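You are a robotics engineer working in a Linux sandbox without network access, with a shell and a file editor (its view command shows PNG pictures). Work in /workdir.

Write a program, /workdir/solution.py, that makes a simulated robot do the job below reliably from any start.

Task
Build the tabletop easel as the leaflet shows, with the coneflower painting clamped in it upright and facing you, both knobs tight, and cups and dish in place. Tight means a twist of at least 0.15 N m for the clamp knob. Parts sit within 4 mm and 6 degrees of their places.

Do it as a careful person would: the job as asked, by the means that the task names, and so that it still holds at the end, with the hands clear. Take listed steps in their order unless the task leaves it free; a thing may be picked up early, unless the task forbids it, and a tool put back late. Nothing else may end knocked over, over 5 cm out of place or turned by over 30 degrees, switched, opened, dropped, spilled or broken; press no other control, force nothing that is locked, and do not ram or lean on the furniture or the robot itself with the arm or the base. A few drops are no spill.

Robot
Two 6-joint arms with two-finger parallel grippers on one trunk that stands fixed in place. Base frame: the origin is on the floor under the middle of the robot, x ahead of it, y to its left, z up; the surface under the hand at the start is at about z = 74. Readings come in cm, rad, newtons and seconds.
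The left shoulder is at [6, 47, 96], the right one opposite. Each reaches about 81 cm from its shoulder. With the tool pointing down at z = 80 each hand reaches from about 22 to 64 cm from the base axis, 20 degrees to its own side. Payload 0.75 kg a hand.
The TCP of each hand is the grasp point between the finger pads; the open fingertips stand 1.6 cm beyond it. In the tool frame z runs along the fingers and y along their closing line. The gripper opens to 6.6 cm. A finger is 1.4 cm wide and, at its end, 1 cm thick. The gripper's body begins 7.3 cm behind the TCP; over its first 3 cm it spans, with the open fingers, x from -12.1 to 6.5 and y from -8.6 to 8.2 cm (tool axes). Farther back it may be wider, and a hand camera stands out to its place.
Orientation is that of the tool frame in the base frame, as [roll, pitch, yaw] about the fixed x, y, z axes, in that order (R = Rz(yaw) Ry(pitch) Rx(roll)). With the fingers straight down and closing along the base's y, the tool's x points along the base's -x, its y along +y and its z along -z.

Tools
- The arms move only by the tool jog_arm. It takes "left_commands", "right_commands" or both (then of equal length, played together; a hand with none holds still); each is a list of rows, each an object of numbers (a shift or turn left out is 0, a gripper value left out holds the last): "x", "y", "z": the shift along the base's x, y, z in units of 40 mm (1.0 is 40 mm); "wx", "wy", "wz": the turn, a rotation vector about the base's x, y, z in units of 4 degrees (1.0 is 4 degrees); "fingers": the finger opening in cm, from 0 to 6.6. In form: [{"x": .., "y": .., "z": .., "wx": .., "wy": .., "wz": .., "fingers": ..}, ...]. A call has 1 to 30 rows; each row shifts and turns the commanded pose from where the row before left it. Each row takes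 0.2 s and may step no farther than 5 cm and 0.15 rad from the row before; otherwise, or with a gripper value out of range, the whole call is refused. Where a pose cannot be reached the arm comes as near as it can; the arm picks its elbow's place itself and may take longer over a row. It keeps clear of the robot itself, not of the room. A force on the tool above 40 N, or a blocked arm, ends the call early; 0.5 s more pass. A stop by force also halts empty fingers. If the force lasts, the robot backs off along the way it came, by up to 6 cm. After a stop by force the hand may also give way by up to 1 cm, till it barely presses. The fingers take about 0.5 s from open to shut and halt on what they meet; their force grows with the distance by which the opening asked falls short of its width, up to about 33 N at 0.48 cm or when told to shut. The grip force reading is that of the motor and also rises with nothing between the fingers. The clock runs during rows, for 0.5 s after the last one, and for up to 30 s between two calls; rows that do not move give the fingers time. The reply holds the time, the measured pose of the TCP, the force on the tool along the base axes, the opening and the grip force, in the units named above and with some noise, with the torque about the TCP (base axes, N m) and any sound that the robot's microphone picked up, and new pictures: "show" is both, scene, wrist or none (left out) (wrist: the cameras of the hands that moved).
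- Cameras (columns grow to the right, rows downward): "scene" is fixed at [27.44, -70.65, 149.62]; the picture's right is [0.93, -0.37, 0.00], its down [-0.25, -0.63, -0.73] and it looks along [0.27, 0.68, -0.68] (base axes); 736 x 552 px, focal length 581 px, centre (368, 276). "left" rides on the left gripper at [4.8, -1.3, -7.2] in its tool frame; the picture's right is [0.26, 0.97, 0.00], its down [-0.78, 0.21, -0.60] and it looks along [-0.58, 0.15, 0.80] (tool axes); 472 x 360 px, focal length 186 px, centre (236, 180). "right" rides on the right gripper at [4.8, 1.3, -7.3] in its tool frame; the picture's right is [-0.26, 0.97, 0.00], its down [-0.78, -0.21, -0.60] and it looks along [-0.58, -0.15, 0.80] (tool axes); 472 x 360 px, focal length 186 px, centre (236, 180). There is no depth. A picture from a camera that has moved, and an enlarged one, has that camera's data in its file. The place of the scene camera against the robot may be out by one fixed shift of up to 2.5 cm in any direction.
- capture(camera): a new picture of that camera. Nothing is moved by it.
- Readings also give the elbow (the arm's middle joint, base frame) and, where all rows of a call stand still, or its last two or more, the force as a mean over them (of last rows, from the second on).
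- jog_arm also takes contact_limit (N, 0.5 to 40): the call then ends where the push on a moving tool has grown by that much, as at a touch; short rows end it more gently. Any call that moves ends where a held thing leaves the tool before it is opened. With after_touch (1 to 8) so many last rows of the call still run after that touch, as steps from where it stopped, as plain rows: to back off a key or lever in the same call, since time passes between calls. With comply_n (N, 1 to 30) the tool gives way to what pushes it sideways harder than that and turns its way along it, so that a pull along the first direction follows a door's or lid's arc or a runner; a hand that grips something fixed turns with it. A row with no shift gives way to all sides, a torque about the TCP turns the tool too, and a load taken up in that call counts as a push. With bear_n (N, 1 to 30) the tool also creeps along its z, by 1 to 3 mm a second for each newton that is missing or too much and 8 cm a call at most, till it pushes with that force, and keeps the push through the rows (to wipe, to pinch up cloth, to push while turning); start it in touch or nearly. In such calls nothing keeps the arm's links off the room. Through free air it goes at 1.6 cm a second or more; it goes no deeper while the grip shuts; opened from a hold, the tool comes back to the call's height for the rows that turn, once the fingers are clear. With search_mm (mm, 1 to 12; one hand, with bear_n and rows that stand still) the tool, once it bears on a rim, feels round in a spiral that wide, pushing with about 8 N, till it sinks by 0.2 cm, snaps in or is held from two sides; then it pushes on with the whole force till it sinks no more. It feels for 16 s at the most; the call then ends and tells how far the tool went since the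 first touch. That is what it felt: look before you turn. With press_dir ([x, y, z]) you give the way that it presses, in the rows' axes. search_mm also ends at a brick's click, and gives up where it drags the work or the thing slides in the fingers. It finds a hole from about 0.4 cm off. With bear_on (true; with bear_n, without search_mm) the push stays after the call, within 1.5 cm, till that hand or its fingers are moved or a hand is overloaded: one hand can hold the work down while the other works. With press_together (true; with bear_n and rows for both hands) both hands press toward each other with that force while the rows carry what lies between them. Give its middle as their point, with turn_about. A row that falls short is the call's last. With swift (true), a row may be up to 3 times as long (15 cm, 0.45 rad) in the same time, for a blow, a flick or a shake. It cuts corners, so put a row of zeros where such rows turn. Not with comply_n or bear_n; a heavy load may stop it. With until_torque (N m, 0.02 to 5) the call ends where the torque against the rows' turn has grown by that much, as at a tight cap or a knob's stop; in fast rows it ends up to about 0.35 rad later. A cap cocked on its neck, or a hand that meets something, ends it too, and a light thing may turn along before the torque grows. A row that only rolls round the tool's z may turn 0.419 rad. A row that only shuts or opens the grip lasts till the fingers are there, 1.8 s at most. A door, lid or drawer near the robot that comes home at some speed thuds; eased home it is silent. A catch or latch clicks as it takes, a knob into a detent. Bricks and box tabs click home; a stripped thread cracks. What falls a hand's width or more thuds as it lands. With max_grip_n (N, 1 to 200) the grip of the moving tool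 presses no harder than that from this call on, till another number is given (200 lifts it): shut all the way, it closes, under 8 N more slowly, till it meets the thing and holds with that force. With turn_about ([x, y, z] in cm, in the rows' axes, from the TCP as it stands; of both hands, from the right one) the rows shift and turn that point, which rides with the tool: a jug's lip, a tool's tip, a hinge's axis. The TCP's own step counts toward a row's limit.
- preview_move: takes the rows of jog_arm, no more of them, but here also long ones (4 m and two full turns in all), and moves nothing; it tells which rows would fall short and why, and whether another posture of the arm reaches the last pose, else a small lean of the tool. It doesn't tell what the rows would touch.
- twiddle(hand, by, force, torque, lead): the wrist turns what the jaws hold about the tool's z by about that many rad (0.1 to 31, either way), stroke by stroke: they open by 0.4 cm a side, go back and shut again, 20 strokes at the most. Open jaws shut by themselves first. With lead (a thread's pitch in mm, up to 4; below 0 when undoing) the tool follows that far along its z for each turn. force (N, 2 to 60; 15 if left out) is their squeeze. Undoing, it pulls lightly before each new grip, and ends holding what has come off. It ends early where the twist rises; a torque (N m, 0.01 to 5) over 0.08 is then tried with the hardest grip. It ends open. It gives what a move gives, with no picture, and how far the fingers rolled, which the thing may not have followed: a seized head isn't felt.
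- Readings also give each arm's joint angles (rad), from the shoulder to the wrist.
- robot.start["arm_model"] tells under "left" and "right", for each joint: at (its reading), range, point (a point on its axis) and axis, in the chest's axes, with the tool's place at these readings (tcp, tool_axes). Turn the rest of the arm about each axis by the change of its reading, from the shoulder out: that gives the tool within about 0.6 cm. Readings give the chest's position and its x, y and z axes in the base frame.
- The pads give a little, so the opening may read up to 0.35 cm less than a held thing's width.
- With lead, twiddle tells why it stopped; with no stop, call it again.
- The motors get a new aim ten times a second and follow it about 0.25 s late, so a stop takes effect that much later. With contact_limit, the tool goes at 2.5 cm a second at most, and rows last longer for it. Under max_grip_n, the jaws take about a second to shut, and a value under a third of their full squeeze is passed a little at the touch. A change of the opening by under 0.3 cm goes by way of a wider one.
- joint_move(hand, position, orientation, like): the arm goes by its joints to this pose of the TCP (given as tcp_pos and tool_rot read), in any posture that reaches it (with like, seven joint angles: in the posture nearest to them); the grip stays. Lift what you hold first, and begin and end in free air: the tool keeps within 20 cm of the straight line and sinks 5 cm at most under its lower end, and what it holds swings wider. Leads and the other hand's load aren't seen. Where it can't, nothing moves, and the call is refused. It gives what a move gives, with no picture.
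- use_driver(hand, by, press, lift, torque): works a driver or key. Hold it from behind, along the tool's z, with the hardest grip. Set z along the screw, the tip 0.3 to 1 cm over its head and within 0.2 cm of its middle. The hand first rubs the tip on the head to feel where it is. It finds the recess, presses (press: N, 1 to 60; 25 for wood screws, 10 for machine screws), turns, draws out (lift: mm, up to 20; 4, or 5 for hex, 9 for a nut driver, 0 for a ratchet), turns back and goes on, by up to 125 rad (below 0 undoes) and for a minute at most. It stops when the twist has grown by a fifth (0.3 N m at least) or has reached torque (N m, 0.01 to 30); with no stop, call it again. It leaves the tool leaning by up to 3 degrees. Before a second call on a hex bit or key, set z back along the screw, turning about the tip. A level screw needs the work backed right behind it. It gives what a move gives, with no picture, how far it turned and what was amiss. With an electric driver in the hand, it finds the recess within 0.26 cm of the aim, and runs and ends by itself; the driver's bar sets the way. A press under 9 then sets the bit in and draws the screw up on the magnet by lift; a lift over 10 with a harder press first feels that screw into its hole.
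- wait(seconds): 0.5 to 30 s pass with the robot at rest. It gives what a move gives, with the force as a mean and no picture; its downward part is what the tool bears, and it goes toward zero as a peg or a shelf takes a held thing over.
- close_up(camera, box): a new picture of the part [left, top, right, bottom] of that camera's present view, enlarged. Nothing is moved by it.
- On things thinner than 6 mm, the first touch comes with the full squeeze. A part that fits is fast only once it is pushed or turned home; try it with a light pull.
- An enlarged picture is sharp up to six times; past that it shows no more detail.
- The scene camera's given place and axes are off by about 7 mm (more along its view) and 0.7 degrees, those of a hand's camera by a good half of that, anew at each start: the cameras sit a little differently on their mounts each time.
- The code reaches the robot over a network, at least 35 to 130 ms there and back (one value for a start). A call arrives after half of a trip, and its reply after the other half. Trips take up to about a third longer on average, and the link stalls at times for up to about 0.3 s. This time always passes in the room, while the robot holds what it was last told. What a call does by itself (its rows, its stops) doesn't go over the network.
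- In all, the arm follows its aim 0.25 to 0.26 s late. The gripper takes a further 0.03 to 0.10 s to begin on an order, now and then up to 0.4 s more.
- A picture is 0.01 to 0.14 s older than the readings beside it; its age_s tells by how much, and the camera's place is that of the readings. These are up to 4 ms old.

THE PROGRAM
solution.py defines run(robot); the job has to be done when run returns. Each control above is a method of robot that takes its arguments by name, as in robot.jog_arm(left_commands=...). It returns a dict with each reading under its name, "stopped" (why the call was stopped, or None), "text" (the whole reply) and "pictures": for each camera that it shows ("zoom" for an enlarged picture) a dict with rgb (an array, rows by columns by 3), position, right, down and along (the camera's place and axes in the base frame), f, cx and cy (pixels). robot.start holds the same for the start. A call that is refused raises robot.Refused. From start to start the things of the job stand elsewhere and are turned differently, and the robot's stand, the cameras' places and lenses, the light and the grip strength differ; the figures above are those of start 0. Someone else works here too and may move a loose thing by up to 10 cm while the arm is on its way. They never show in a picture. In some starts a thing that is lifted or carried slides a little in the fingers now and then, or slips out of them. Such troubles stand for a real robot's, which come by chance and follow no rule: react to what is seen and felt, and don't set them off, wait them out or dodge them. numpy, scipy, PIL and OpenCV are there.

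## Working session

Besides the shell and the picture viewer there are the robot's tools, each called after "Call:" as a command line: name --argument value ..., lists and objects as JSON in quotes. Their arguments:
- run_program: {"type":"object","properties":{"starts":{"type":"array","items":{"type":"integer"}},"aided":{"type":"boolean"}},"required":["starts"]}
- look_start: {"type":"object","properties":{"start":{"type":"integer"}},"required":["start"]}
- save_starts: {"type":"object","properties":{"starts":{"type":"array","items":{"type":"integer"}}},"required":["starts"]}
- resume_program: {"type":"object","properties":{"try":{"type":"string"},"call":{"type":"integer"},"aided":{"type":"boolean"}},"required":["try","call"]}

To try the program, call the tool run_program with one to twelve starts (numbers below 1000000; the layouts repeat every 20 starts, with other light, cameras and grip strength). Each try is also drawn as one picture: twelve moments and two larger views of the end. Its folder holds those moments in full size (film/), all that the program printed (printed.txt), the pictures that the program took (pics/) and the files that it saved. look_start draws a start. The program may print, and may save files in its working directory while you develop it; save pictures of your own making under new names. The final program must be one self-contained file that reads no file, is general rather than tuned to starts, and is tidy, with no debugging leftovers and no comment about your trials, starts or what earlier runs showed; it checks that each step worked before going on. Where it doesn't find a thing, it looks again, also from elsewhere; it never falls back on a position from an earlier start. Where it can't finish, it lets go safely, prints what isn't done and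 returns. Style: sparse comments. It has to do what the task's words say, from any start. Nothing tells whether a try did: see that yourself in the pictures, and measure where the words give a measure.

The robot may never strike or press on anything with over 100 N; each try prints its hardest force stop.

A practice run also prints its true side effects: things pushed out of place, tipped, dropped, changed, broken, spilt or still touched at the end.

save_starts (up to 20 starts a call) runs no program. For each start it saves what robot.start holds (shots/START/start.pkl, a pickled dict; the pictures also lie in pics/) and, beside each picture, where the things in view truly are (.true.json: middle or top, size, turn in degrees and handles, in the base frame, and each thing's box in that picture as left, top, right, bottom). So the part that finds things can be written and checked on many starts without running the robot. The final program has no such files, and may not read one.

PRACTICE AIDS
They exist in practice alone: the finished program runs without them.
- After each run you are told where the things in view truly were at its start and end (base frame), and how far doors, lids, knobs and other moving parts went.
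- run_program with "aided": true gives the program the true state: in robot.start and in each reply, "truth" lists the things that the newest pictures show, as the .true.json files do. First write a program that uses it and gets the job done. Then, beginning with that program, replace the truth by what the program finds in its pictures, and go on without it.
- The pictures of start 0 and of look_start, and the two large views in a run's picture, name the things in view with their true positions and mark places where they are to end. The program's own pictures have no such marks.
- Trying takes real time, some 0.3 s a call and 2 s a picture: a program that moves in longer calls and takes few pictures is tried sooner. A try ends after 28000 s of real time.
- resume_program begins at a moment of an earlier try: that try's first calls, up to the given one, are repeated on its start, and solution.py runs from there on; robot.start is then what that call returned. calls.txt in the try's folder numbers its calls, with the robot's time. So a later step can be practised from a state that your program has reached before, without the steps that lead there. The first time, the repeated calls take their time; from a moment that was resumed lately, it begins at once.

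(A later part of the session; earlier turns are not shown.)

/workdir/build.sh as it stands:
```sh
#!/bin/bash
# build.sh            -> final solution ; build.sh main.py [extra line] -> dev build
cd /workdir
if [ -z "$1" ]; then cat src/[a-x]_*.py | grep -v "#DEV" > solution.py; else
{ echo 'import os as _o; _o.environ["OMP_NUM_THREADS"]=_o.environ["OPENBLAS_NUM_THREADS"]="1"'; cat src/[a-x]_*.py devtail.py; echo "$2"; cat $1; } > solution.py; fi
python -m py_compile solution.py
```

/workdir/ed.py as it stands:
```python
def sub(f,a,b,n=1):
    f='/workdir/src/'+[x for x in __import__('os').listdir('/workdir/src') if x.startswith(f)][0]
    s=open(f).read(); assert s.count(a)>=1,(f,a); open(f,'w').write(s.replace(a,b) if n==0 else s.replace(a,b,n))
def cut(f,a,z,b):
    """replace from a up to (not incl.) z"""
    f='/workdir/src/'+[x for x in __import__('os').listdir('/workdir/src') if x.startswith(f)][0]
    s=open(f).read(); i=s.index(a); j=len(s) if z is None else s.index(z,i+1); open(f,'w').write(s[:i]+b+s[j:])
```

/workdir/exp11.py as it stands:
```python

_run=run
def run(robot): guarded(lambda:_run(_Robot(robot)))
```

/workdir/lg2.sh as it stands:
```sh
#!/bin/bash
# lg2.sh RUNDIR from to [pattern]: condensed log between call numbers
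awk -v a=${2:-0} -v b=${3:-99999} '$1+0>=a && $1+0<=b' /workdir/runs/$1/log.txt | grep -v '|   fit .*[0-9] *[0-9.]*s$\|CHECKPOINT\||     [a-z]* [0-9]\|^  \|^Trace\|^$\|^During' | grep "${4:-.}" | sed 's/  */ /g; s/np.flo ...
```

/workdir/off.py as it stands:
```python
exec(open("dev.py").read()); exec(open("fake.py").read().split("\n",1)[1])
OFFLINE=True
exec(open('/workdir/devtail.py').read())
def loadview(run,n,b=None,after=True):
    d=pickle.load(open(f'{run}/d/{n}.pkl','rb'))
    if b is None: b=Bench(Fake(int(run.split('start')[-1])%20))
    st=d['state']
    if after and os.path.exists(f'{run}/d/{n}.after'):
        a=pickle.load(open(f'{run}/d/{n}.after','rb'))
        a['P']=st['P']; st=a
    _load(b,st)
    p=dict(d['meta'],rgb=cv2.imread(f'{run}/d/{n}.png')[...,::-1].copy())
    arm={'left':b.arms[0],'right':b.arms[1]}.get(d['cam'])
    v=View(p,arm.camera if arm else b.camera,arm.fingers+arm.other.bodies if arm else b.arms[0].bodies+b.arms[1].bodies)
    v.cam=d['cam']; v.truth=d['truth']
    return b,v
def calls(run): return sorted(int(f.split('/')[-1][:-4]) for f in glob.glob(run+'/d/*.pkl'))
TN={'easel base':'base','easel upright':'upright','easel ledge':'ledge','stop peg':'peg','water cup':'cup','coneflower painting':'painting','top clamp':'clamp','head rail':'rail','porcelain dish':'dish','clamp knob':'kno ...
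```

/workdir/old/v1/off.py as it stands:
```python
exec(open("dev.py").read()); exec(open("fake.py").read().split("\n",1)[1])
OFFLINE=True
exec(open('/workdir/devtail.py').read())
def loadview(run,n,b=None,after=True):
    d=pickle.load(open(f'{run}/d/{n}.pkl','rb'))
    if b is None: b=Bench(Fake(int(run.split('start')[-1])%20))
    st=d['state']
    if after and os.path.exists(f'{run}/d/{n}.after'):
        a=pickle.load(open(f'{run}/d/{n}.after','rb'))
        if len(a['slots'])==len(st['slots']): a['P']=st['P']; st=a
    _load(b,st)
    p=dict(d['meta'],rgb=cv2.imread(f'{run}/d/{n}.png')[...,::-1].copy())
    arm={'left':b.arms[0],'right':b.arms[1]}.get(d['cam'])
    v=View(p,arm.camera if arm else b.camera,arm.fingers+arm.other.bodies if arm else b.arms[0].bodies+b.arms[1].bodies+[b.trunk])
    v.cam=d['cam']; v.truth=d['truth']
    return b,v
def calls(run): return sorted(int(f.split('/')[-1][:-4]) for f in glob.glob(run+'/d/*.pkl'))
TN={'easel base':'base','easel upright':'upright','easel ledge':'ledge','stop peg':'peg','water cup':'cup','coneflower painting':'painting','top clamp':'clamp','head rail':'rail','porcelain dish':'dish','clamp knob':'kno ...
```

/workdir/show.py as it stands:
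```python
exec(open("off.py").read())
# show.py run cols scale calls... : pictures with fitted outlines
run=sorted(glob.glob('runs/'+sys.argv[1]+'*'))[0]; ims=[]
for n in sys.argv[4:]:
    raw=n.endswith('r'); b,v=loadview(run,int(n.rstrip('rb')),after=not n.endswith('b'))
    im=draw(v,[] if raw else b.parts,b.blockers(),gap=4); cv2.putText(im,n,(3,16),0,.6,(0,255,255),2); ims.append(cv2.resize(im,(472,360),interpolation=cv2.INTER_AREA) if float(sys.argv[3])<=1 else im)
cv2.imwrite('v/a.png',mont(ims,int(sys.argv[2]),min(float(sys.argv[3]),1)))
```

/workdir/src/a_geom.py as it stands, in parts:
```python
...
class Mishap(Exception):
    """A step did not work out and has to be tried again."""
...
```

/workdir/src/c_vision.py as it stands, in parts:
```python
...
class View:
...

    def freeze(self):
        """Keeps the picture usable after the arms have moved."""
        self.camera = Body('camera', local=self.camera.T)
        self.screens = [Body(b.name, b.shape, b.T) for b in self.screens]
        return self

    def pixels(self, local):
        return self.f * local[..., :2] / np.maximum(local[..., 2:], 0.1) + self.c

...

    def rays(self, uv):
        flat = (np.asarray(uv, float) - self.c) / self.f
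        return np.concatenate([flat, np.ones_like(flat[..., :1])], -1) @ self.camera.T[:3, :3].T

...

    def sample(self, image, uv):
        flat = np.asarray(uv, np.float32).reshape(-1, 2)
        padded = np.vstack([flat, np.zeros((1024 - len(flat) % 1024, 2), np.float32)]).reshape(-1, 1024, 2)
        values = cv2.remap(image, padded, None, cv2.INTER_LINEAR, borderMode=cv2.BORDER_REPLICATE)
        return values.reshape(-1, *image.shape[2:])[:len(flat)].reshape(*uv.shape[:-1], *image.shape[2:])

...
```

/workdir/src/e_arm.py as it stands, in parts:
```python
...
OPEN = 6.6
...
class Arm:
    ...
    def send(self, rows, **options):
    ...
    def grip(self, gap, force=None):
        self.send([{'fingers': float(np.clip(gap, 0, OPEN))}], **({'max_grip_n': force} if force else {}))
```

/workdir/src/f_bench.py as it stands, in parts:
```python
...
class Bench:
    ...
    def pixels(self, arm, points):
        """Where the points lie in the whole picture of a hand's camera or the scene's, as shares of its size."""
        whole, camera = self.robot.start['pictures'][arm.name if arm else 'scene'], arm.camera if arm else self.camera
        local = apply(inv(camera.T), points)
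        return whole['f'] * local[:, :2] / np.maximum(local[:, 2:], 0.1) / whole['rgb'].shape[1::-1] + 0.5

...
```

```bash
cd /workdir; cat src/e_arm.py | sed -n 95,324p
```

```text
class Arm:
    def __init__(self, robot, belief, side, trunk):
        self.robot, self.belief, self.side, self.name = robot, belief, side, 'left' if side > 0 else 'right'
        self.signs = np.array([-side, 1, 1, -side, 1, -side])
        self.root = shift(6, 47 * side, 96)
        self.shoulder = Body('shoulder', local=self.root, parent=trunk)
        self.hand = Hand(self.name + ' hand', gripper_shape(side), self.shoulder)
        self.camera = Body(self.name + ' camera', local=MOUNTS[side], parent=self.hand)
        self.tips = [Body('finger', TIPS[s], parent=self.hand) for s in SIDES]
        self.fingers = [Body('finger', FINGERS[s], parent=self.hand) for s in SIDES]
        self.links = [Body('link', shape, parent=self.shoulder) for shape in (UPPER_ARM, FOREARM)]
        self.body_balls = np.vstack([self.hand.shape.balls() + (0, 0, 0, 0.5), WRIST_BALLS])
        belief.forget(self.shoulder, spread(0.3, 0.3))
        belief.forget(self.hand, np.diag(np.r_[np.array([0.7, 0.7, 0.7, 2.5, 2.5, 2.5]) * DEG, WANDER] ** 2))
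        belief.forget(self.camera, spread(0.3, 0.45))
        self.read(robot.start)
        self.held, self.home, self.target, self.aim = None, np.array((0, *FOLDS[0])), None, self.q + sag(self.q)

    @property
    def q(self):
        return self.hand.q

    @property
    def T(self):
        return self.hand.T

    @property
    def origin(self):
        """Where the next path begins: while the arm presses on something, where it is trying to get to."""
        return self.q if self.target is None else self.target

    @property
    def bodies(self):
        return [self.hand] + self.fingers + self.links

    def bodies_at(self, q, gap=OPEN):
        frames = [self.shoulder.T @ f for f in joint_frames(q + self.hand.error)]
        poses = [frames[6]] + [frames[6] @ shift(y=s * gap / 2) for s in SIDES] + frames[1:3]
        return [Body(body.name, body.shape, T) for body, T in zip(self.bodies, poses)]

    def read(self, reply):
        q = np.delete(reply[self.name + '_joint angles'], 2) * self.signs
        tool = pose(reply[self.name + '_tcp_pos'], Rotation.from_euler('xyz', reply[self.name + '_tool_rot']).as_matrix())
        frames, weight = joint_frames(q), np.array([0.07, 0.07, 0.07, 1, 1, 1])
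        J = joint_twists(frames) * weight[:, None]
        q = q + np.linalg.solve(J.T @ J + np.eye(6), J.T @ (weight * offset(inv(self.root @ frames[6]) @ tool)))
        self.gap, self.force = reply[self.name + '_finger_gap'], np.array(reply[self.name + '_force'])
        self.torque, self.time = np.array(reply[self.name + '_wrist_torque']), reply['time_s']
        kept = np.r_[np.ones(6), np.full(6, np.exp(-norm(q - self.q) / 0.15))]
        slot, P = self.belief.slots[self.hand], self.belief.P
        P[slot] *= kept[:, None]
        P[:, slot] *= kept
        P[slot, slot] += np.diag((1 - kept ** 2) * np.r_[WANDER, WANDER] ** 2)
        self.hand.q = q
        self.hand.move((kept - 1) * self.hand.trim)
        for s, tip, finger in zip(SIDES, self.tips, self.fingers):
            tip.local = finger.local = shift(y=s * self.gap / 2)
        self.links[0].local, self.links[1].local = self.hand.frames[1:3]

    def fk(self, q):
        return self.shoulder.T @ joint_frames(q + self.hand.error)[6]

    def ik(self, T):
        return joint_angles(inv(self.shoulder.T) @ T) - self.hand.error

    def hand_balls(self, gap):
        """Balls round the hand, in the tool's frame."""
        gap = np.asarray(gap, float)[..., None, None]
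        fingers = [FINGER_BALLS * (1, s, 1, 1) + gap * (0, s / 2, 0, 0) for s in SIDES]
        return np.concatenate(fingers + [self.body_balls + 0 * gap], -2)

    def room(self, q, gap, bodies, load=None):
        """How near the arm comes to the bodies at each q; load is a held part's balls in the tool's frame."""
        frames = [self.shoulder.T @ f for f in joint_frames(q + self.hand.error)]
        groups = [(frames[6], self.hand_balls(gap)), (frames[2], FOREARM_BALLS)] + ([] if load is None else [(frames[6], load)])
        centres = np.concatenate([apply(T, balls[..., :3]) for T, balls in groups], -2)
        radii = np.concatenate([np.broadcast_to(balls[..., 3], T.shape[:-2] + balls.shape[-2:-1]) for T, balls in groups], -1)
        elbow = clearance(apply(frames[1], 30 * Z)[..., None, :], 5.5, [body for body in bodies if body.shape is ROOM])
        return np.minimum(clearance(centres, radii, bodies), elbow)

    def load(self):
        if self.held:
            balls = self.held.shape.balls()
            return np.c_[apply(self.held.local, balls[:, :3]), balls[:, 3]]

    def reach(self, tracks, gap, bodies, least=0.0):
        """For tracks of hand poses (N, W, 4, 4): the cost of each, infinite where it won't do, and its joint angles."""
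        q = self.ik(tracks)
        spare = np.minimum(leeway(q), np.abs(q[..., 4]) - 0.12).min(1)
        jump = np.abs(np.diff(q, axis=1, prepend=q[:, :1])).max((1, 3))
        cost = np.where((spare > 0.03) & (jump < 1.0), 0.12 / np.maximum(spare, 0.03) + jump + 1.5 * (q[:, 0, :, 4] < 0)
                        + 0.1 * np.abs(q[:, 0, :, 3]) ** 2 + 0.03 * np.abs(q[:, 0, :, 5]) ** 2, np.inf)
        q, cost = q[np.arange(len(q)), :, cost.argmin(1)], cost.min(1)
        gap, room = np.broadcast_to(gap, cost.shape), np.full(len(cost), 3.0)
        for w in range(q.shape[1]):
            ok = np.isfinite(cost) & (room > least)
            room[ok] = np.minimum(room[ok], self.room(q[ok, w], gap[ok], bodies))
        return np.where(room > least, cost + 0.25 / (np.maximum(room - least, 0) + 0.15), np.inf), q

    def route(self, goal, bodies):
        """A path to the joint angles goal that keeps clear of the bodies, by a lazily checked road map."""
        load, ends = self.load(), np.array([self.q, goal])
        near = np.minimum(self.room(ends, self.gap, bodies, load) - 0.1, 1.5)
        up = self.held.local[:3, 2] if self.held and self.held.name in ('cup', 'dish') else None
        level = 0 if up is None else min((self.fk(ends)[:, 2, :3] @ up).min() - 0.05, 0.8)
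        bent = 0.1 if ends[:, 4].min() > 0.1 else -np.inf

        def free(q):
            away = norm((q[:, None] - ends) * PACE, axis=-1)
            ok = (leeway(q) > min(0, leeway(ends).min() - 0.01)) & (q[:, 4] > bent)
            ok &= up is None or self.fk(q)[:, 2, :3] @ up > level
            ok[ok] = self.room(q[ok], self.gap, bodies, load) > np.minimum((near + 1.5 * away).min(1), 1.5)[ok]
            return ok

        def passable(a, b):
            q = np.linspace(a, b, int(norm((b - a) * PACE) / 0.08) + 2)
            return free(q[::5]).all() and free(q).all()

        if passable(*ends):
            return [goal]
        for noise in (0.25, 0.5, 0.9, 0.35, 0.7, 1.2):
            T = self.fk(ends)[:, None]
            lifted = self.ik(np.concatenate([shift(z=np.array([4, 9, 16])) @ T, T @ shift(z=np.array([-4, -9, -14]))], 1))
            mixed = ends[0] + np.clip(RANDOM.uniform(-0.2, 1.2, (500, 1)), 0, 1) * (ends[1] - ends[0])
            mixed += RANDOM.normal(size=(500, 6)) * noise * (0.6, 0.7, 0.7, 1, 1, 1) - (0, 0.8 * noise, 0, 0, 0, 0)
            nodes = np.vstack([lifted.reshape(-1, 6), mixed[:160 if up is None else 500]])
            nodes = np.vstack([ends, nodes[free(nodes)][:140]])
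            lengths = norm((nodes[:, None] - nodes) * PACE, axis=-1)
            lengths, checked = lengths + 0.25 * lengths ** 1.5 + 0.6, set()
            lengths[0, 1] = lengths[1, 0] = 0
            for _ in range(150):
                before, path = dijkstra(lengths, indices=0, return_predecessors=True)[1], [1]
                while path[0] > 0:
                    path.insert(0, before[path[0]])
                if path[0] < 0:
                    break
                for a, b in zip(path, path[1:]):
                    if (a, b) not in checked and not passable(nodes[a], nodes[b]):
                        lengths[a, b] = lengths[b, a] = 0
                        break
                    checked.add((a, b))
                else:
                    return list(nodes[path[1:]])
        raise Mishap('no clear way for the %s arm' % self.name)

    def line(self, poses, whole=True):
        """Joint angles along straight lines of the hand through these poses, or as far as the arm can follow them."""
        path = [self.origin]
        for T in np.reshape(poses, (-1, 4, 4)):
            here = self.fk(path[-1])
            count = int(max(apart(here, T)[0], apart(here, T)[1] / 4)) + 1
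            for q in self.ik(blend(here, T, np.arange(1, count + 1) / count)):
                q = q[np.argmin(np.nan_to_num(norm(q - path[-1], axis=1), nan=9))]
                if leeway(q) < -0.05 or np.abs(q - path[-1]).max() > 0.6:
                    if whole:
                        raise Mishap('the %s arm cannot follow a line' % self.name)
                    return path
                path.append(q)
        return path[1:]

    def aims(self, path, step):
        """Aims for the joints, row by row, that lead them along the path by their sag and friction."""
        knots = np.array([self.origin] + list(path))
        fine = np.vstack([np.linspace(a, b, int(np.abs(b - a).max() / 0.02) + 1, endpoint=False)
                          for a, b in zip(knots, knots[1:])] + [knots[-1]])
        T = joint_frames(fine)[6]
        cm, degrees = apart(T[1:], T[:-1])
        run = np.r_[0, np.cumsum(np.max([cm, degrees / 2.2, np.abs(np.diff(fine, axis=0)).max(1) * 20], 0) + 1e-6)]
        ramp = np.minimum(np.arange(1, 600) * 0.34, 1) * step
        count = next(n for n in range(1, 600) if np.minimum(ramp[:n], ramp[n - 1::-1]).sum() >= run[-1])
        marks = np.r_[0, 0, np.cumsum(np.minimum(ramp[:count], ramp[count - 1::-1]))]
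        q = np.stack([np.interp(marks * run[-1] / marks[-1], run, column) for column in fine.T], 1)
        lead = self.aim - sag(self.origin) - self.origin
        excess = lead - np.clip(lead, -PLAY, PLAY)
        leads = [lead - excess + np.clip(0.35 * excess, -0.002, 0.002)]
        for moving in np.diff(q[1:], axis=0)[np.r_[0, 0:count]]:
            leads.append(np.where(np.abs(moving) > 1e-5, np.sign(moving) * PLAY, np.clip(leads[-1], -PLAY, PLAY)))
        return q + sag(q) + leads

    def send(self, rows, **options):
        reply = self.robot.jog_arm(**{self.name + '_commands': rows}, **options)
        for arm in self.pair:
            arm.read(reply)
        if reply['stopped']:
            self.aim, self.target = self.q, None
            raise Mishap(reply['stopped'])
        return reply

    def drive(self, aims, fingers=None, target=None, **limits):
        """Plays the aims, of which the first is the present one. The fingers shut at the start, or open at the end."""
        rows, self.aim, self.target = as_rows(aims) + [{}], aims[-1], target
        if fingers is not None:
            rows[0 if fingers < self.gap else -1]['fingers'] = float(np.clip(fingers, 0, OPEN))
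        for part in np.array_split(rows, (len(rows) + 29) // 30):
            self.send(list(part), **limits)

    def follow(self, path, step=3.2, fingers=None, pressing=False, **limits):
        self.drive(self.aims(path, step), fingers, path[-1] if pressing else None, **limits)

    def settle(self, T, within=0.08, point=np.zeros(3), free=np.zeros(3), tries=6):
        """Brings a point of the tool to its place for the pose T, any error along the direction free counting less."""
        for _ in range(tries):
            error = apply(self.T, point) - apply(T, point)
            if norm(error - 0.7 * free * (free @ error)) < within and apart(self.T, T)[1] < 8 * within:
                break
            q = self.line(T)[-1]
            aims = self.aims([np.where(np.abs(q - self.q) * PACE > 0.0012, q, self.q)], 1.5)
            # The controller passes over small changes of aim; a brief roll makes it take up the last one.
            self.drive(np.vstack([aims[:-1], aims[-1] - np.copysign((0, 0, 0, 0, 0, 0.02), aims[-1] - self.q), aims[-1]]))

    def slide(self, poses, step=1.5, **options):
        self.follow(self.line(poses), step, **options)

    def touch_down(self, T):
        """Sets the fingertips down on what is under them at T, and leaves them bearing on it."""
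        self.settle(shift(z=0.5) @ T, 0.15, PAD)
        self.slide(shift(z=-0.3) @ T, 0.7, pressing=True)
        log('   touch down',(self.T - T)[:3,3],self.force) #DEV

    def draw_back(self, cm=5.0, first_step=EYE):
        """Draws the hand back along its fingers, after a first step in the world's axes."""
        self.target = None
        self.follow(self.line(first_step @ self.T @ shift(z=np.array((0, -cm))), False), 1.5)

    def twist(self, T):
        """The torque on the tool about the z axis of T, in N m."""
        return (self.torque + np.cross((self.T - T)[:3, 3] / 100, self.force)) @ T[:3, 2]

    def grip(self, gap, force=None):
        self.send([{'fingers': float(np.clip(gap, 0, OPEN))}], **({'max_grip_n': force} if force else {}))
```

```bash
cd /workdir; grep -c . v/o1.txt; grep -n "MISHAP\|Error\|Trace\|^\[" v/o1.txt | head; cat > t22.py <<'E'
from ed import *
cut('c','    def freeze(self):','    def pixels(self, local):','')
cut('c','    def rays(self, uv):','    def sample(self, image, uv):','')
E
python t22.py; grep -n "\.rays(\|on_level\|freeze" src/*.py; grep -n "force=\|grip(.*, " src/*.py | head -5; grep -n "limits" src/*.py | cut -c1-140
```

```text
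389
242:359 1006| MISHAP the dish is not home
291:[]
src/e_arm.py:323:    def grip(self, gap, force=None):
src/e_arm.py:47:    """How far the joints are from their limits."""
src/e_arm.py:283:    def drive(self, aims, fingers=None, target=None, **limits):
src/e_arm.py:289:            self.send(list(part), **limits)
src/e_arm.py:291:    def follow(self, path, step=3.2, fingers=None, pressing=False, **limits):
src/e_arm.py:292:        self.drive(self.aims(path, step), fingers, path[-1] if pressing else None, **limits)
src/g_handling.py:789:    def carry(self, arm, poses, step=0.5, **limits):
src/g_handling.py:791:        arm.slide(poses @ inv(arm.held.local), step, pressing=True, **limits)
```

```bash
cd /workdir; cat > t22.py <<'E'
from ed import *
sub('e','''    def grip(self, gap, force=None):
        self.send([{'fingers': float(np.clip(gap, 0, OPEN))}], **({'max_grip_n': force} if force else {}))''','''    def grip(self, gap):
        self.send([{'fingers': float(np.clip(gap, 0, OPEN))}])''')
sub('e',', **limits','',0)
sub('g',', **limits','',0)
sub('e','def send(self, rows, **options):','def send(self, rows):')
sub('e',"rows}, **options)","rows})")
sub('e',"            raise Mishap(reply['stopped'])\n        return reply\n","            raise Mishap(reply['stopped'])\n")
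E
python t22.py; grep -n "\.send(\|carry(.*=\|= .*\.send" src/*.py | cut -c1-170; timeout 200 python mock.py 033_start1011 > v/o1.txt 2>&1; grep -n "MISHAP\|Error\|Trace\|^\[" v/o1.txt | head; tail -1 v/o1.txt; mkdir -p keep; cp -r runs/033_start1026/d keep/d1026; for d in runs/033_* runs/032_*; do rm -rf $d/d $d/pics; done; rm -rf bak/src_034pre; cp -r src bak/src_034; ./build.sh exp11.py "LIMIT_=4300; MISH_=25; WALL_=5300"; df -h /workdir | tail -1
```

```text
src/e_arm.py:288:            self.send(list(part))
src/e_arm.py:323:        self.send([{'fingers': float(np.clip(gap, 0, OPEN))}])
src/f_bench.py:300:            arm.send([{}])
src/g_handling.py:605:                arm.send([{'fingers': float(opening)} for opening in np.r_[np.linspace(1, gap, int(2 * gap)), gap, gap - 1]])
src/g_handling.py:725:            self.carry(arm, shift(z=-0.7) @ T)
src/g_handling.py:727:            self.carry(arm, shift(z=-lacking) @ T)
src/g_handling.py:789:    def carry(self, arm, poses, step=0.5):
src/g_handling.py:805:        self.carry(arm, shift(z=-0.3) @ spot.T)
src/h_build.py:110:            self.carry(arm, shift(z=0.15) @ poses[1:count], 1)
348:[]
cpu 142.36149191856384 sim 1766.800000000197
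/dev/vda        252G  4.0G   78G   5% /
```

Call:
run_program --starts '[1046,1039,1013,1016,1020,1022,1023,1024,1025,1027]'

```text
start 1046: the program ran to its end; ended at 2424 s after 1357 calls; force stops 0; side effects: none; picture: runs/034_start1046/film.png
truly, at the start (base frame, cm): easel base middle [39.9, 9.0, 78.3], turned -90.0 degrees; easel upright middle [43.7, 28.9, 76.6], turned -90.0 degrees; stop peg middle [53.1, 5.9, 76.8], turned -71.0 degrees; water cup middle [49.3, 43.8, 76.9], turned -92.0 degrees; easel upright middle [43.7, 23.9, 76.6], turned -90.0 degrees; stop peg middle [59.7, -20.7, 76.8], turned 62.0 degrees; water cup middle [63.8, 26.9, 76.4], turned -53.0 degrees; easel ledge middle [31.9, -14.0, 76.2], turned 89.0 degrees; coneflower painting middle [39.5, 41.7, 76.7], turned -90.0 degrees; top clamp middle [40.1, -21.2, 76.5], turned -80.0 degrees; head rail middle [52.4, -13.7, 75.7], turned 24.0 degrees; porcelain dish middle [58.2, -1.2, 76.0], turned -158.0 degrees; clamp knob middle [61.1, 20.4, 75.9], turned -36.0 degrees; clamp knob middle [66.9, 9.0, 74.8], turned -90.0 degrees; easel board middle [45.5, 9.0, 75.6], turned -90.0 degrees
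truly, at the end (base frame, cm): easel base middle [40.0, 9.1, 78.3], turned -90.0 degrees; easel upright middle [44.8, 3.6, 89.8], turned -90.0 degrees; stop peg middle [42.9, 3.6, 83.9], turned -83.0 degrees; water cup middle [33.6, 1.9, 78.2], turned 158.0 degrees; easel upright middle [44.8, 14.6, 89.8], turned -90.0 degrees; stop peg middle [42.9, 14.6, 83.9], turned -63.0 degrees; water cup middle [33.7, 16.3, 78.2], turned -17.0 degrees; easel ledge middle [42.8, 9.1, 85.8], turned -90.0 degrees; coneflower painting middle [44.1, 9.3, 91.6], turned -91.0 degrees; top clamp middle [46.2, 9.1, 97.2], turned -90.0 degrees; head rail middle [47.2, 9.1, 101.0], turned 89.0 degrees; porcelain dish middle [33.6, 9.1, 77.3], turned 90.0 degrees; clamp knob middle [47.5, 3.6, 102.3], turned -145.0 degrees; clamp knob middle [47.5, 14.6, 102.3], turned -165.0 degrees
The easel is built.

start 1039: the program ran to its end; ended at 3656 s after 1633 calls; force stops 0; side effects: none; picture: runs/034_start1039/film.png
truly, at the start (base frame, cm): easel base middle [39.8, 9.0, 78.3], turned -90.0 degrees; easel upright middle [43.7, 28.9, 76.6], turned -90.0 degrees; stop peg middle [62.4, -11.2, 75.7], turned 174.0 degrees; water cup middle [53.3, 14.5, 76.9], turned 84.0 degrees; easel upright middle [43.7, 23.9, 76.6], turned -90.0 degrees; stop peg middle [46.3, 33.9, 76.8], turned 69.0 degrees; water cup middle [64.0, 22.8, 76.3], turned 124.0 degrees; easel ledge middle [33.7, -15.0, 76.2], turned 112.0 degrees; coneflower painting middle [47.8, 55.8, 74.8], turned 3.0 degrees; top clamp middle [42.5, -14.5, 76.7], turned -90.0 degrees; head rail middle [49.5, -14.5, 75.7], turned -90.0 degrees; porcelain dish middle [65.9, -17.1, 75.5], turned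 -158.0 degrees; clamp knob middle [60.6, -4.8, 75.9], turned 78.0 degrees; clamp knob middle [66.3, -6.7, 74.8], turned -156.0 degrees; easel board middle [45.5, 9.0, 75.6], turned -90.0 degrees
truly, at the end (base frame, cm): easel base middle [41.3, 8.2, 78.3], turned -82.0 degrees; easel upright middle [46.8, 3.4, 89.8], turned -82.0 degrees; water cup middle [54.5, 39.0, 76.9], turned 55.0 degrees; easel upright middle [45.3, 14.3, 89.8], turned -82.0 degrees; water cup middle [64.1, 22.8, 76.3], turned 123.0 degrees; easel ledge middle [44.1, 8.6, 85.8], turned -82.0 degrees; coneflower painting middle [39.8, -8.4, 77.7], turned 20.0 degrees; top clamp middle [42.3, -14.5, 76.9], turned -90.0 degrees; head rail middle [49.5, -14.5, 75.7], turned -90.0 degrees; porcelain dish middle [66.0, -16.9, 75.4], turned -157.0 degrees; clamp knob middle [60.6, -4.8, 75.9], turned 78.0 degrees; clamp knob middle [66.3, -6.7, 74.8], turned -156.0 degrees
Stopped because the painting can be neither gripped nor pushed. Not done: painting, clamp, rail, knob, knob, dish, cup, cup

start 1013: the program ran to its end; ended at 2443 s after 1401 calls; force stops 0; side effects: none; picture: runs/034_start1013/film.png
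truly, at the start (base frame, cm): easel base middle [44.9, -6.0, 78.3], turned -90.0 degrees; easel upright middle [48.7, 13.9, 76.6], turned -90.0 degrees; stop peg middle [56.7, 27.0, 76.8], turned -102.0 degrees; water cup middle [60.5, 41.8, 75.8], turned -54.0 degrees; easel upright middle [48.7, 8.9, 76.6], turned -90.0 degrees; stop peg middle [32.9, 2.0, 75.7], turned 86.0 degrees; water cup middle [49.0, 38.3, 75.8], turned -6.0 degrees; easel ledge middle [34.1, -26.7, 76.2], turned 92.0 degrees; coneflower painting middle [44.5, 26.7, 76.7], turned -90.0 degrees; top clamp middle [45.4, -36.4, 76.6], turned -76.0 degrees; head rail middle [54.5, -29.5, 75.7], turned -90.0 degrees; porcelain dish middle [63.4, -34.7, 76.0], turned -128.0 degrees; clamp knob middle [64.3, 30.5, 75.9], turned 7.0 degrees; clamp knob middle [68.8, 15.9, 75.2], turned 89.0 degrees; easel board middle [50.5, -6.0, 75.6], turned -90.0 degrees
truly, at the end (base frame, cm): easel base middle [45.2, -6.2, 78.3], turned -90.0 degrees; easel upright middle [50.1, -11.7, 89.8], turned -90.0 degrees; water cup middle [38.9, -13.4, 78.3], turned -146.0 degrees; easel upright middle [50.0, -0.8, 89.8], turned -90.0 degrees; stop peg middle [48.2, -0.7, 83.9], turned -88.0 degrees; water cup middle [38.9, 1.0, 78.3], turned 11.0 degrees; easel ledge middle [48.1, -6.2, 85.8], turned -90.0 degrees; coneflower painting middle [49.4, -6.0, 91.6], turned -89.0 degrees; top clamp middle [51.4, -6.2, 97.2], turned -90.0 degrees; head rail middle [52.5, -6.2, 101.0], turned 89.0 degrees; porcelain dish middle [38.9, -6.2, 77.3], turned -90.0 degrees; clamp knob middle [52.8, -11.6, 102.3], turned 102.0 degrees; clamp knob middle [52.7, -0.8, 102.3], turned -91.0 degrees
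The easel is built.

start 1016: the program ran to its end; ended at 2339 s after 1343 calls; force stops 0; side effects: none; picture: runs/034_start1016/film.png
truly, at the start (base frame, cm): easel base middle [38.0, -2.9, 78.3], turned -91.0 degrees; easel upright middle [42.1, 17.0, 76.6], turned -91.0 degrees; stop peg middle [46.3, 27.2, 76.8], turned 65.0 degrees; easel upright middle [42.0, 12.0, 76.6], turned -91.0 degrees; stop peg middle [59.6, 17.9, 76.8], turned 48.0 degrees; water cup middle [58.1, 25.4, 76.9], turned 82.0 degrees; easel ledge middle [31.6, -31.9, 76.2], turned 90.0 degrees; coneflower painting middle [38.0, 29.8, 76.7], turned -91.0 degrees; top clamp middle [40.3, -26.4, 76.7], turned -91.0 degrees; head rail middle [56.0, -17.4, 75.7], turned -173.0 degrees; porcelain dish middle [62.9, -29.7, 75.5], turned 171.0 degrees; clamp knob middle [58.4, 1.2, 75.9], turned 159.0 degrees; clamp knob middle [61.1, -6.0, 75.2], turned -69.0 degrees; easel board middle [43.6, -2.9, 75.6], turned -91.0 degrees
truly, at the end (base frame, cm): easel base middle [38.2, -2.9, 78.3], turned -91.0 degrees; easel upright middle [43.0, -8.4, 89.8], turned -91.0 degrees; stop peg middle [41.1, -8.5, 83.9], turned 87.0 degrees; water cup middle [31.7, -10.0, 78.2], turned 83.0 degrees; easel upright middle [43.2, 2.5, 89.8], turned -91.0 degrees; stop peg middle [41.3, 2.5, 83.9], turned -98.0 degrees; water cup middle [32.1, 4.4, 78.2], turned 39.0 degrees; easel ledge middle [41.1, -2.9, 85.8], turned -91.0 degrees; coneflower painting middle [42.3, -2.9, 91.6], turned -91.0 degrees; top clamp middle [44.4, -3.0, 97.2], turned -91.0 degrees; head rail middle [45.5, -3.1, 101.0], turned -92.0 degrees; porcelain dish middle [32.0, -2.7, 77.3], turned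 89.0 degrees; clamp knob middle [45.7, -8.5, 102.3], turned 108.0 degrees; clamp knob middle [45.9, 2.4, 102.3], turned -58.0 degrees
The easel is built.

start 1020: the program ran to its end; ended at 2744 s after 1545 calls; force stops 0; side effects: none; picture: runs/034_start1020/film.png
truly, at the start (base frame, cm): easel base middle [44.8, -6.0, 78.3], turned -90.0 degrees; easel upright middle [48.7, 13.9, 76.6], turned -90.0 degrees; stop peg middle [55.1, -36.0, 76.8], turned 53.0 degrees; water cup middle [62.4, 38.9, 75.8], turned 91.0 degrees; easel upright middle [48.7, 8.9, 76.6], turned -90.0 degrees; stop peg middle [66.4, -11.7, 75.8], turned -93.0 degrees; water cup middle [68.1, 14.9, 76.5], turned 41.0 degrees; easel ledge middle [37.4, -29.5, 76.2], turned -90.0 degrees; coneflower painting middle [44.5, 26.7, 76.7], turned -90.0 degrees; top clamp middle [45.7, -33.0, 76.6], turned -81.0 degrees; head rail middle [73.9, -31.7, 74.6], turned 51.0 degrees; porcelain dish middle [59.1, -23.1, 76.0], turned 12.0 degrees; clamp knob middle [59.4, -9.2, 75.9], turned -13.0 degrees; clamp knob middle [60.2, -30.7, 75.9], turned 39.0 degrees; easel board middle [50.5, -6.0, 75.6], turned -90.0 degrees
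truly, at the end (base frame, cm): easel base middle [45.5, -5.9, 78.3], turned -89.0 degrees; easel upright middle [50.5, -11.3, 89.8], turned -89.0 degrees; stop peg middle [48.3, -0.3, 83.9], turned 87.0 degrees; water cup middle [39.4, -13.3, 78.2], turned 115.0 degrees; easel upright middle [50.2, -0.3, 89.8], turned -89.0 degrees; stop peg middle [48.6, -11.3, 83.9], turned 83.0 degrees; water cup middle [39.1, 1.1, 78.2], turned -48.0 degrees; easel ledge middle [48.4, -5.8, 85.8], turned -89.0 degrees; coneflower painting middle [49.6, -5.8, 91.6], turned -89.0 degrees; top clamp middle [51.7, -5.8, 97.2], turned -89.0 degrees; head rail middle [52.8, -5.8, 100.9], turned 91.0 degrees; porcelain dish middle [39.2, -6.0, 77.3], turned 91.0 degrees; clamp knob middle [52.9, -0.3, 102.3], turned 136.0 degrees; clamp knob middle [53.1, -11.2, 102.3], turned -130.0 degrees
The easel is built.

start 1022: the program ran to its end; ended at 2235 s after 1283 calls; force stops 0; side effects: none; picture: runs/034_start1022/film.png
truly, at the start (base frame, cm): easel base middle [44.3, -6.0, 78.3], turned -90.0 degrees; easel upright middle [48.3, 13.9, 76.6], turned -90.0 degrees; stop peg middle [44.1, 17.4, 76.8], turned 106.0 degrees; water cup middle [65.3, 37.2, 76.5], turned 95.0 degrees; easel upright middle [48.3, 8.9, 76.6], turned -90.0 degrees; stop peg middle [56.4, 5.0, 76.8], turned 65.0 degrees; water cup middle [53.9, 25.3, 76.9], turned 175.0 degrees; easel ledge middle [36.8, -29.5, 76.2], turned -90.0 degrees; coneflower painting middle [44.2, 26.7, 76.7], turned -90.0 degrees; top clamp middle [46.9, -29.5, 76.7], turned -90.0 degrees; head rail middle [57.3, -22.6, 75.7], turned -26.0 degrees; porcelain dish middle [71.4, -27.2, 74.9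], turned 150.0 degrees; clamp knob middle [69.5, -18.5, 74.8], turned -179.0 degrees; clamp knob middle [63.9, 5.3, 75.9], turned 13.0 degrees; easel board middle [50.0, -6.0, 75.6], turned -90.0 degrees
truly, at the end (base frame, cm): easel base middle [44.5, -6.0, 78.3], turned -90.0 degrees; easel upright middle [49.3, -11.5, 89.8], turned -90.0 degrees; stop peg middle [47.4, -0.6, 83.9], turned 88.0 degrees; water cup middle [38.2, -13.2, 78.3], turned -10.0 degrees; easel upright middle [49.3, -0.6, 89.8], turned -90.0 degrees; stop peg middle [47.4, -11.6, 83.9], turned -63.0 degrees; water cup middle [38.2, 1.1, 78.2], turned 155.0 degrees; easel ledge middle [47.3, -6.0, 85.8], turned -90.0 degrees; coneflower painting middle [48.6, -6.1, 91.6], turned -90.0 degrees; top clamp middle [50.7, -6.1, 97.2], turned -90.0 degrees; head rail middle [51.8, -6.1, 100.9], turned -90.0 degrees; porcelain dish middle [38.1, -6.0, 77.3], turned -90.0 degrees; clamp knob middle [52.0, -11.5, 102.3], turned 99.0 degrees; clamp knob middle [52.0, -0.6, 102.3], turned -24.0 degrees
The easel is built.

start 1023: the program ran to its end; ended at 2636 s after 1387 calls; force stops 0; side effects: none; picture: runs/034_start1023/film.png
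truly, at the start (base frame, cm): easel base middle [39.9, -1.0, 78.3], turned -90.0 degrees; easel upright middle [43.7, 18.9, 76.6], turned -90.0 degrees; stop peg middle [63.1, 4.6, 75.7], turned 98.0 degrees; water cup middle [63.0, 44.2, 75.8], turned 26.0 degrees; easel upright middle [43.7, 13.9, 76.6], turned -90.0 degrees; stop peg middle [40.7, 22.3, 76.8], turned -74.0 degrees; water cup middle [51.5, 28.6, 76.9], turned -64.0 degrees; easel ledge middle [31.8, -22.7, 76.2], turned 100.0 degrees; coneflower painting middle [39.5, 31.7, 76.7], turned -90.0 degrees; top clamp middle [51.2, -19.7, 75.9], turned -155.0 degrees; head rail middle [53.0, -33.6, 75.7], turned -174.0 degrees; porcelain dish middle [65.3, -4.9, 75.5], turned -45.0 degrees; clamp knob middle [54.5, -10.5, 75.9], turned -120.0 degrees; easel board middle [45.5, -1.0, 75.6], turned -90.0 degrees; tabletop easel leaflet middle [77.8, 31.4, 87.3], turned -88.0 degrees
truly, at the end (base frame, cm): easel base middle [40.1, -1.0, 78.3], turned -90.0 degrees; easel upright middle [44.9, -6.4, 89.8], turned -90.0 degrees; stop peg middle [43.0, 4.5, 83.9], turned -82.0 degrees; water cup middle [33.7, -8.2, 78.2], turned -51.0 degrees; easel upright middle [44.9, 4.5, 89.8], turned -90.0 degrees; stop peg middle [43.0, -6.4, 83.9], turned -92.0 degrees; water cup middle [33.8, 6.2, 78.2], turned -74.0 degrees; easel ledge middle [42.9, -1.0, 85.8], turned -90.0 degrees; coneflower painting middle [44.2, -0.9, 91.6], turned -90.0 degrees; top clamp middle [46.2, -1.0, 97.2], turned -90.0 degrees; head rail middle [47.3, -1.0, 101.0], turned 89.0 degrees; porcelain dish middle [33.7, -0.9, 77.3], turned -90.0 degrees; clamp knob middle [47.6, -6.4, 102.3], turned 103.0 degrees; clamp knob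 middle [47.6, 4.5, 102.3], turned 125.0 degrees
The easel is built.

start 1024: the program ran to its end; ended at 2217 s after 1243 calls; force stops 0; side effects: none; picture: runs/034_start1024/film.png
truly, at the start (base frame, cm): easel base middle [39.9, -1.0, 78.3], turned -90.0 degrees; easel upright middle [43.7, 18.9, 76.6], turned -90.0 degrees; stop peg middle [55.5, -18.0, 76.8], turned 50.0 degrees; water cup middle [54.1, 47.0, 75.8], turned -141.0 degrees; easel upright middle [43.7, 13.9, 76.6], turned -90.0 degrees; stop peg middle [33.8, -15.6, 76.8], turned -151.0 degrees; water cup middle [63.7, 17.0, 76.4], turned -10.0 degrees; easel ledge middle [31.9, -29.7, 76.2], turned 68.0 degrees; coneflower painting middle [39.5, 31.7, 76.7], turned -90.0 degrees; top clamp middle [42.5, -24.5, 76.7], turned -90.0 degrees; head rail middle [58.4, -34.0, 75.7], turned -160.0 degrees; porcelain dish middle [52.1, -24.3, 76.0], turned 45.0 degrees; clamp knob middle [61.5, 24.0, 75.9], turned 163.0 degrees; clamp knob middle [65.4, -17.6, 74.8], turned 25.0 degrees; easel board middle [45.5, -1.0, 75.6], turned -90.0 degrees
truly, at the end (base frame, cm): easel base middle [40.1, -1.0, 78.3], turned -90.0 degrees; easel upright middle [44.9, -6.4, 89.8], turned -90.0 degrees; water cup middle [33.7, -8.2, 78.2], turned 111.0 degrees; easel upright middle [44.9, 4.5, 89.8], turned -90.0 degrees; stop peg middle [43.0, 4.5, 83.9], turned -91.0 degrees; water cup middle [33.8, 6.2, 78.2], turned 35.0 degrees; easel ledge middle [43.0, -1.0, 85.8], turned -90.0 degrees; coneflower painting middle [44.2, -0.9, 91.6], turned -90.0 degrees; top clamp middle [46.3, -1.0, 97.2], turned -90.0 degrees; head rail middle [47.3, -0.9, 101.0], turned 89.0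 degrees; porcelain dish middle [33.7, -0.9, 77.3], turned 90.0 degrees; clamp knob middle [47.6, 4.5, 102.3], turned 49.0 degrees; clamp knob middle [47.6, -6.4, 102.3], turned 4.0 degrees
The easel is built.

start 1025: the program ran to its end; ended at 2662 s after 1447 calls; force stops 0; side effects: none; picture: runs/034_start1025/film.png
truly, at the start (base frame, cm): easel base middle [39.2, 1.7, 78.3], turned -90.0 degrees; easel upright middle [43.1, 21.6, 76.6], turned -90.0 degrees; stop peg middle [53.1, -18.0, 76.8], turned 63.0 degrees; water cup middle [62.6, 24.2, 76.5], turned 139.0 degrees; easel upright middle [43.1, 16.6, 76.6], turned -90.0 degrees; stop peg middle [65.5, -3.0, 75.7], turned -100.0 degrees; water cup middle [45.1, 49.6, 75.8], turned 34.0 degrees; easel ledge middle [32.4, -29.4, 76.2], turned 99.0 degrees; coneflower painting middle [39.0, 34.4, 76.7], turned -90.0 degrees; top clamp middle [41.8, -21.8, 76.7], turned -90.0 degrees; head rail middle [53.2, -24.3, 75.7], turned 174.0 degrees; porcelain dish middle [67.0, -15.6, 74.9], turned -159.0 degrees; clamp knob middle [59.4, 15.8, 75.9], turned 128.0 degrees; clamp knob middle [53.6, -6.4, 75.9], turned -180.0 degrees; easel board middle [44.9, 1.7, 75.6], turned -90.0 degrees
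truly, at the end (base frame, cm): easel base middle [39.4, 1.8, 78.3], turned -91.0 degrees; easel upright middle [44.2, -3.7, 89.8], turned -91.0 degrees; stop peg middle [42.4, 7.3, 83.9], turned -118.0 degrees; water cup middle [33.2, 9.1, 78.2], turned 44.0 degrees; easel upright middle [44.3, 7.2, 89.8], turned -91.0 degrees; stop peg middle [42.3, -3.7, 83.9], turned -64.0 degrees; water cup middle [33.0, -5.3, 78.2], turned 55.0 degrees; easel ledge middle [42.3, 1.8, 85.8], turned -91.0 degrees; coneflower painting middle [43.5, 1.8, 91.6], turned -91.0 degrees; top clamp middle [45.6, 1.7, 97.2], turned -91.0 degrees; head rail middle [46.7, 1.7, 101.0], turned 89.0 degrees; porcelain dish middle [33.1, 2.0, 77.3], turned -91.0 degrees; clamp knob middle [47.0, 7.1, 102.3], turned 69.0 degrees; clamp knob middle [46.8, -3.7, 102.3], turned -38.0 degrees
The easel is built.

start 1027: the program ran to its end; ended at 500 s after 145 calls; force stops 0; side effects: none; picture: runs/034_start1027/film.png
truly, at the start (base frame, cm): easel base middle [39.8, 7.2, 78.3], turned -89.0 degrees; easel upright middle [43.2, 27.2, 76.6], turned -89.0 degrees; stop peg middle [53.2, -3.3, 76.8], turned -163.0 degrees; water cup middle [61.2, 25.2, 76.9], turned 145.0 degrees; easel upright middle [43.3, 22.2, 76.6], turned -89.0 degrees; stop peg middle [57.8, 8.4, 76.8], turned 109.0 degrees; water cup middle [62.6, 43.9, 76.4], turned 145.0 degrees; easel ledge middle [35.3, -20.9, 76.2], turned -90.0 degrees; coneflower painting middle [38.6, 39.9, 76.7], turned -89.0 degrees; top clamp middle [43.1, -16.2, 76.7], turned -89.0 degrees; head rail middle [57.3, -11.1, 75.7], turned 12.0 degrees; porcelain dish middle [63.8, -22.7, 75.8], turned -140.0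 degrees; clamp knob middle [58.9, 13.5, 75.9], turned 109.0 degrees; clamp knob middle [53.5, 9.9, 75.9], turned -115.0 degrees; easel board middle [45.5, 7.4, 75.6], turned -89.0 degrees
truly, at the end (base frame, cm): easel base middle [39.8, 7.2, 78.3], turned -89.0 degrees; easel upright middle [43.2, 27.2, 76.6], turned -89.0 degrees; stop peg middle [53.2, -3.3, 76.8], turned -163.0 degrees; water cup middle [61.2, 25.2, 76.9], turned 145.0 degrees; easel upright middle [43.3, 22.2, 76.6], turned -89.0 degrees; stop peg middle [57.8, 8.4, 76.8], turned 109.0 degrees; water cup middle [62.6, 43.9, 76.4], turned 145.0 degrees; easel ledge middle [35.3, -20.9, 76.2], turned -90.0 degrees; coneflower painting middle [38.6, 39.9, 76.7], turned -89.0 degrees; top clamp middle [43.1, -16.2, 76.7], turned -89.0 degrees; head rail middle [57.3, -11.1, 75.7], turned 12.0 degrees; porcelain dish middle [63.8, -22.7, 75.8], turned -140.0 degrees; clamp knob middle [58.9, 13.5, 75.9], turned 109.0 degrees; clamp knob middle [53.5, 9.9, 75.9], turned -115.0 degrees
solution.py:1384: RuntimeWarning: Mean of empty slice.
  o.normal, 2).mean(1) for o, weight in zip(outlines, (1, 0.3)))
  ret = um.true_divide(
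Stopped because the board was not found. Not done: upright, upright, peg, peg, ledge, painting, clamp, rail, knob, knob, dish, cup, cup
```

```bash
cd /workdir; W=170 ./lg2.sh 034_start1027 0 60 | head -30; ls runs/034_start1027/d | grep png | sort -n | head -12 | tr '\n' ' '; python show.py 034_start1027 3 1 3r 4r $(ls runs/034_start1027/d | grep png | sort -n | sed -n '3,6p' | sed 's/.png/r/'); cp v/a.png v/b.png; W=170 ./lg2.sh 034_start1039 0 99999 "STEP\|MISHAP\|SHOVE\|SOUND\|PLAN pain\|deepen\|STOP\|SITE" | head -100
```

```text
4 8| BOARD 0.00 [ 33. -20.] -0.05 [ 33. -16.5] -0.05 [ 33. -13.] -0.05 [33. -9.5]
4 8| MISHAP the board was not found
18 80| adopted upright 0.66 0.23 DOUBT
18 80| adopted ledge 0.72 0.90 DOUBT
24 114| adopted upright 0.76 0.72 
31 152| BOARD 0.00 [ 19. -40.] -0.05 [ 19. -36.5] -0.05 [ 19. -33.] -0.05 [ 19. -29.5]
31 152| MISHAP the board was not found
44 195| adopted clamp 0.67 0.92 DOUBT
44 195| adopted ledge 0.67 0.72 DOUBT
57 240| BOARD 0.00 [ 5. -60.] -0.05 [ 5. -56.5] -0.05 [ 5. -53.] -0.05 [ 5. -49.5]
57 240| MISHAP the board was not found
3.png 4.png 7.png 8.png 9.png 10.png 12.png 14.png 16.png 18.png 20.png 22.png 72 156| STEP upright 1
125 232| STEP upright -1
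187 329| STEP peg 1
242 410| STEP peg -1
354 533| STEP ledge 0
439 660| STEP painting 0
447 682| SHOVE painting 14.4 left 6.2 [ 2.33 46.86 -0.28 2.46 44.26 -0.01]
466 712| SHOVE painting 12.2 left 6.2 [ 2.41 44.25 -0.08 5.01 44.36 -0.11]
484 742| SHOVE painting 11.7 left 3.6 [ 5.36 44.63 -0.1 6.66 44.69 -0.15]
497 761| SHOVE painting 10.0 left 6.2 [ 6.84 44.81 -0.12 6.94 42.21 0.19]
512 787| SHOVE painting 8.6 left 6.2 [ 6.92 42.27 0.19 7.03 39.67 0.2 ]
534 816| PLAN painting [('12.3', 'l', 'tuple'), ('inf', 'l', 'NoneType'), ('inf', 'r', 'NoneType')]
553 848| PLAN painting [('7.7', 'l', 'tuple'), ('inf', 'l', 'NoneType')]
576 890| PLAN painting [('2.3', 'r', 'NoneType')]
697 987| MISHAP the painting is not home
827 1389| STEP painting 0
827 1389| PLAN painting [('10.8', 'l', 'tuple'), ('inf', 'l', 'NoneType'), ('inf', 'r', 'NoneType')]
832 1399| MISHAP the painting has gone
1026 2036| STEP painting 0
1030 2040| MISHAP the painting can be neither gripped nor pushed
1070 2137| STEP painting 0
1074 2142| MISHAP the painting can be neither gripped nor pushed
1208 2474| STEP painting 0
1212 2479| MISHAP the painting can be neither gripped nor pushed
1265 2649| STEP painting 0
1269 2654| MISHAP the painting can be neither gripped nor pushed
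1398 3029| STEP painting 0
1402 3034| MISHAP the painting can be neither gripped nor pushed
1456 3200| STEP painting 0
1460 3205| MISHAP the painting can be neither gripped nor pushed
1568 3473| STEP painting 0
1572 3478| MISHAP the painting can be neither gripped nor pushed
1628 3645| STEP painting 0
1632 3650| MISHAP the painting can be neither gripped nor pushed
```

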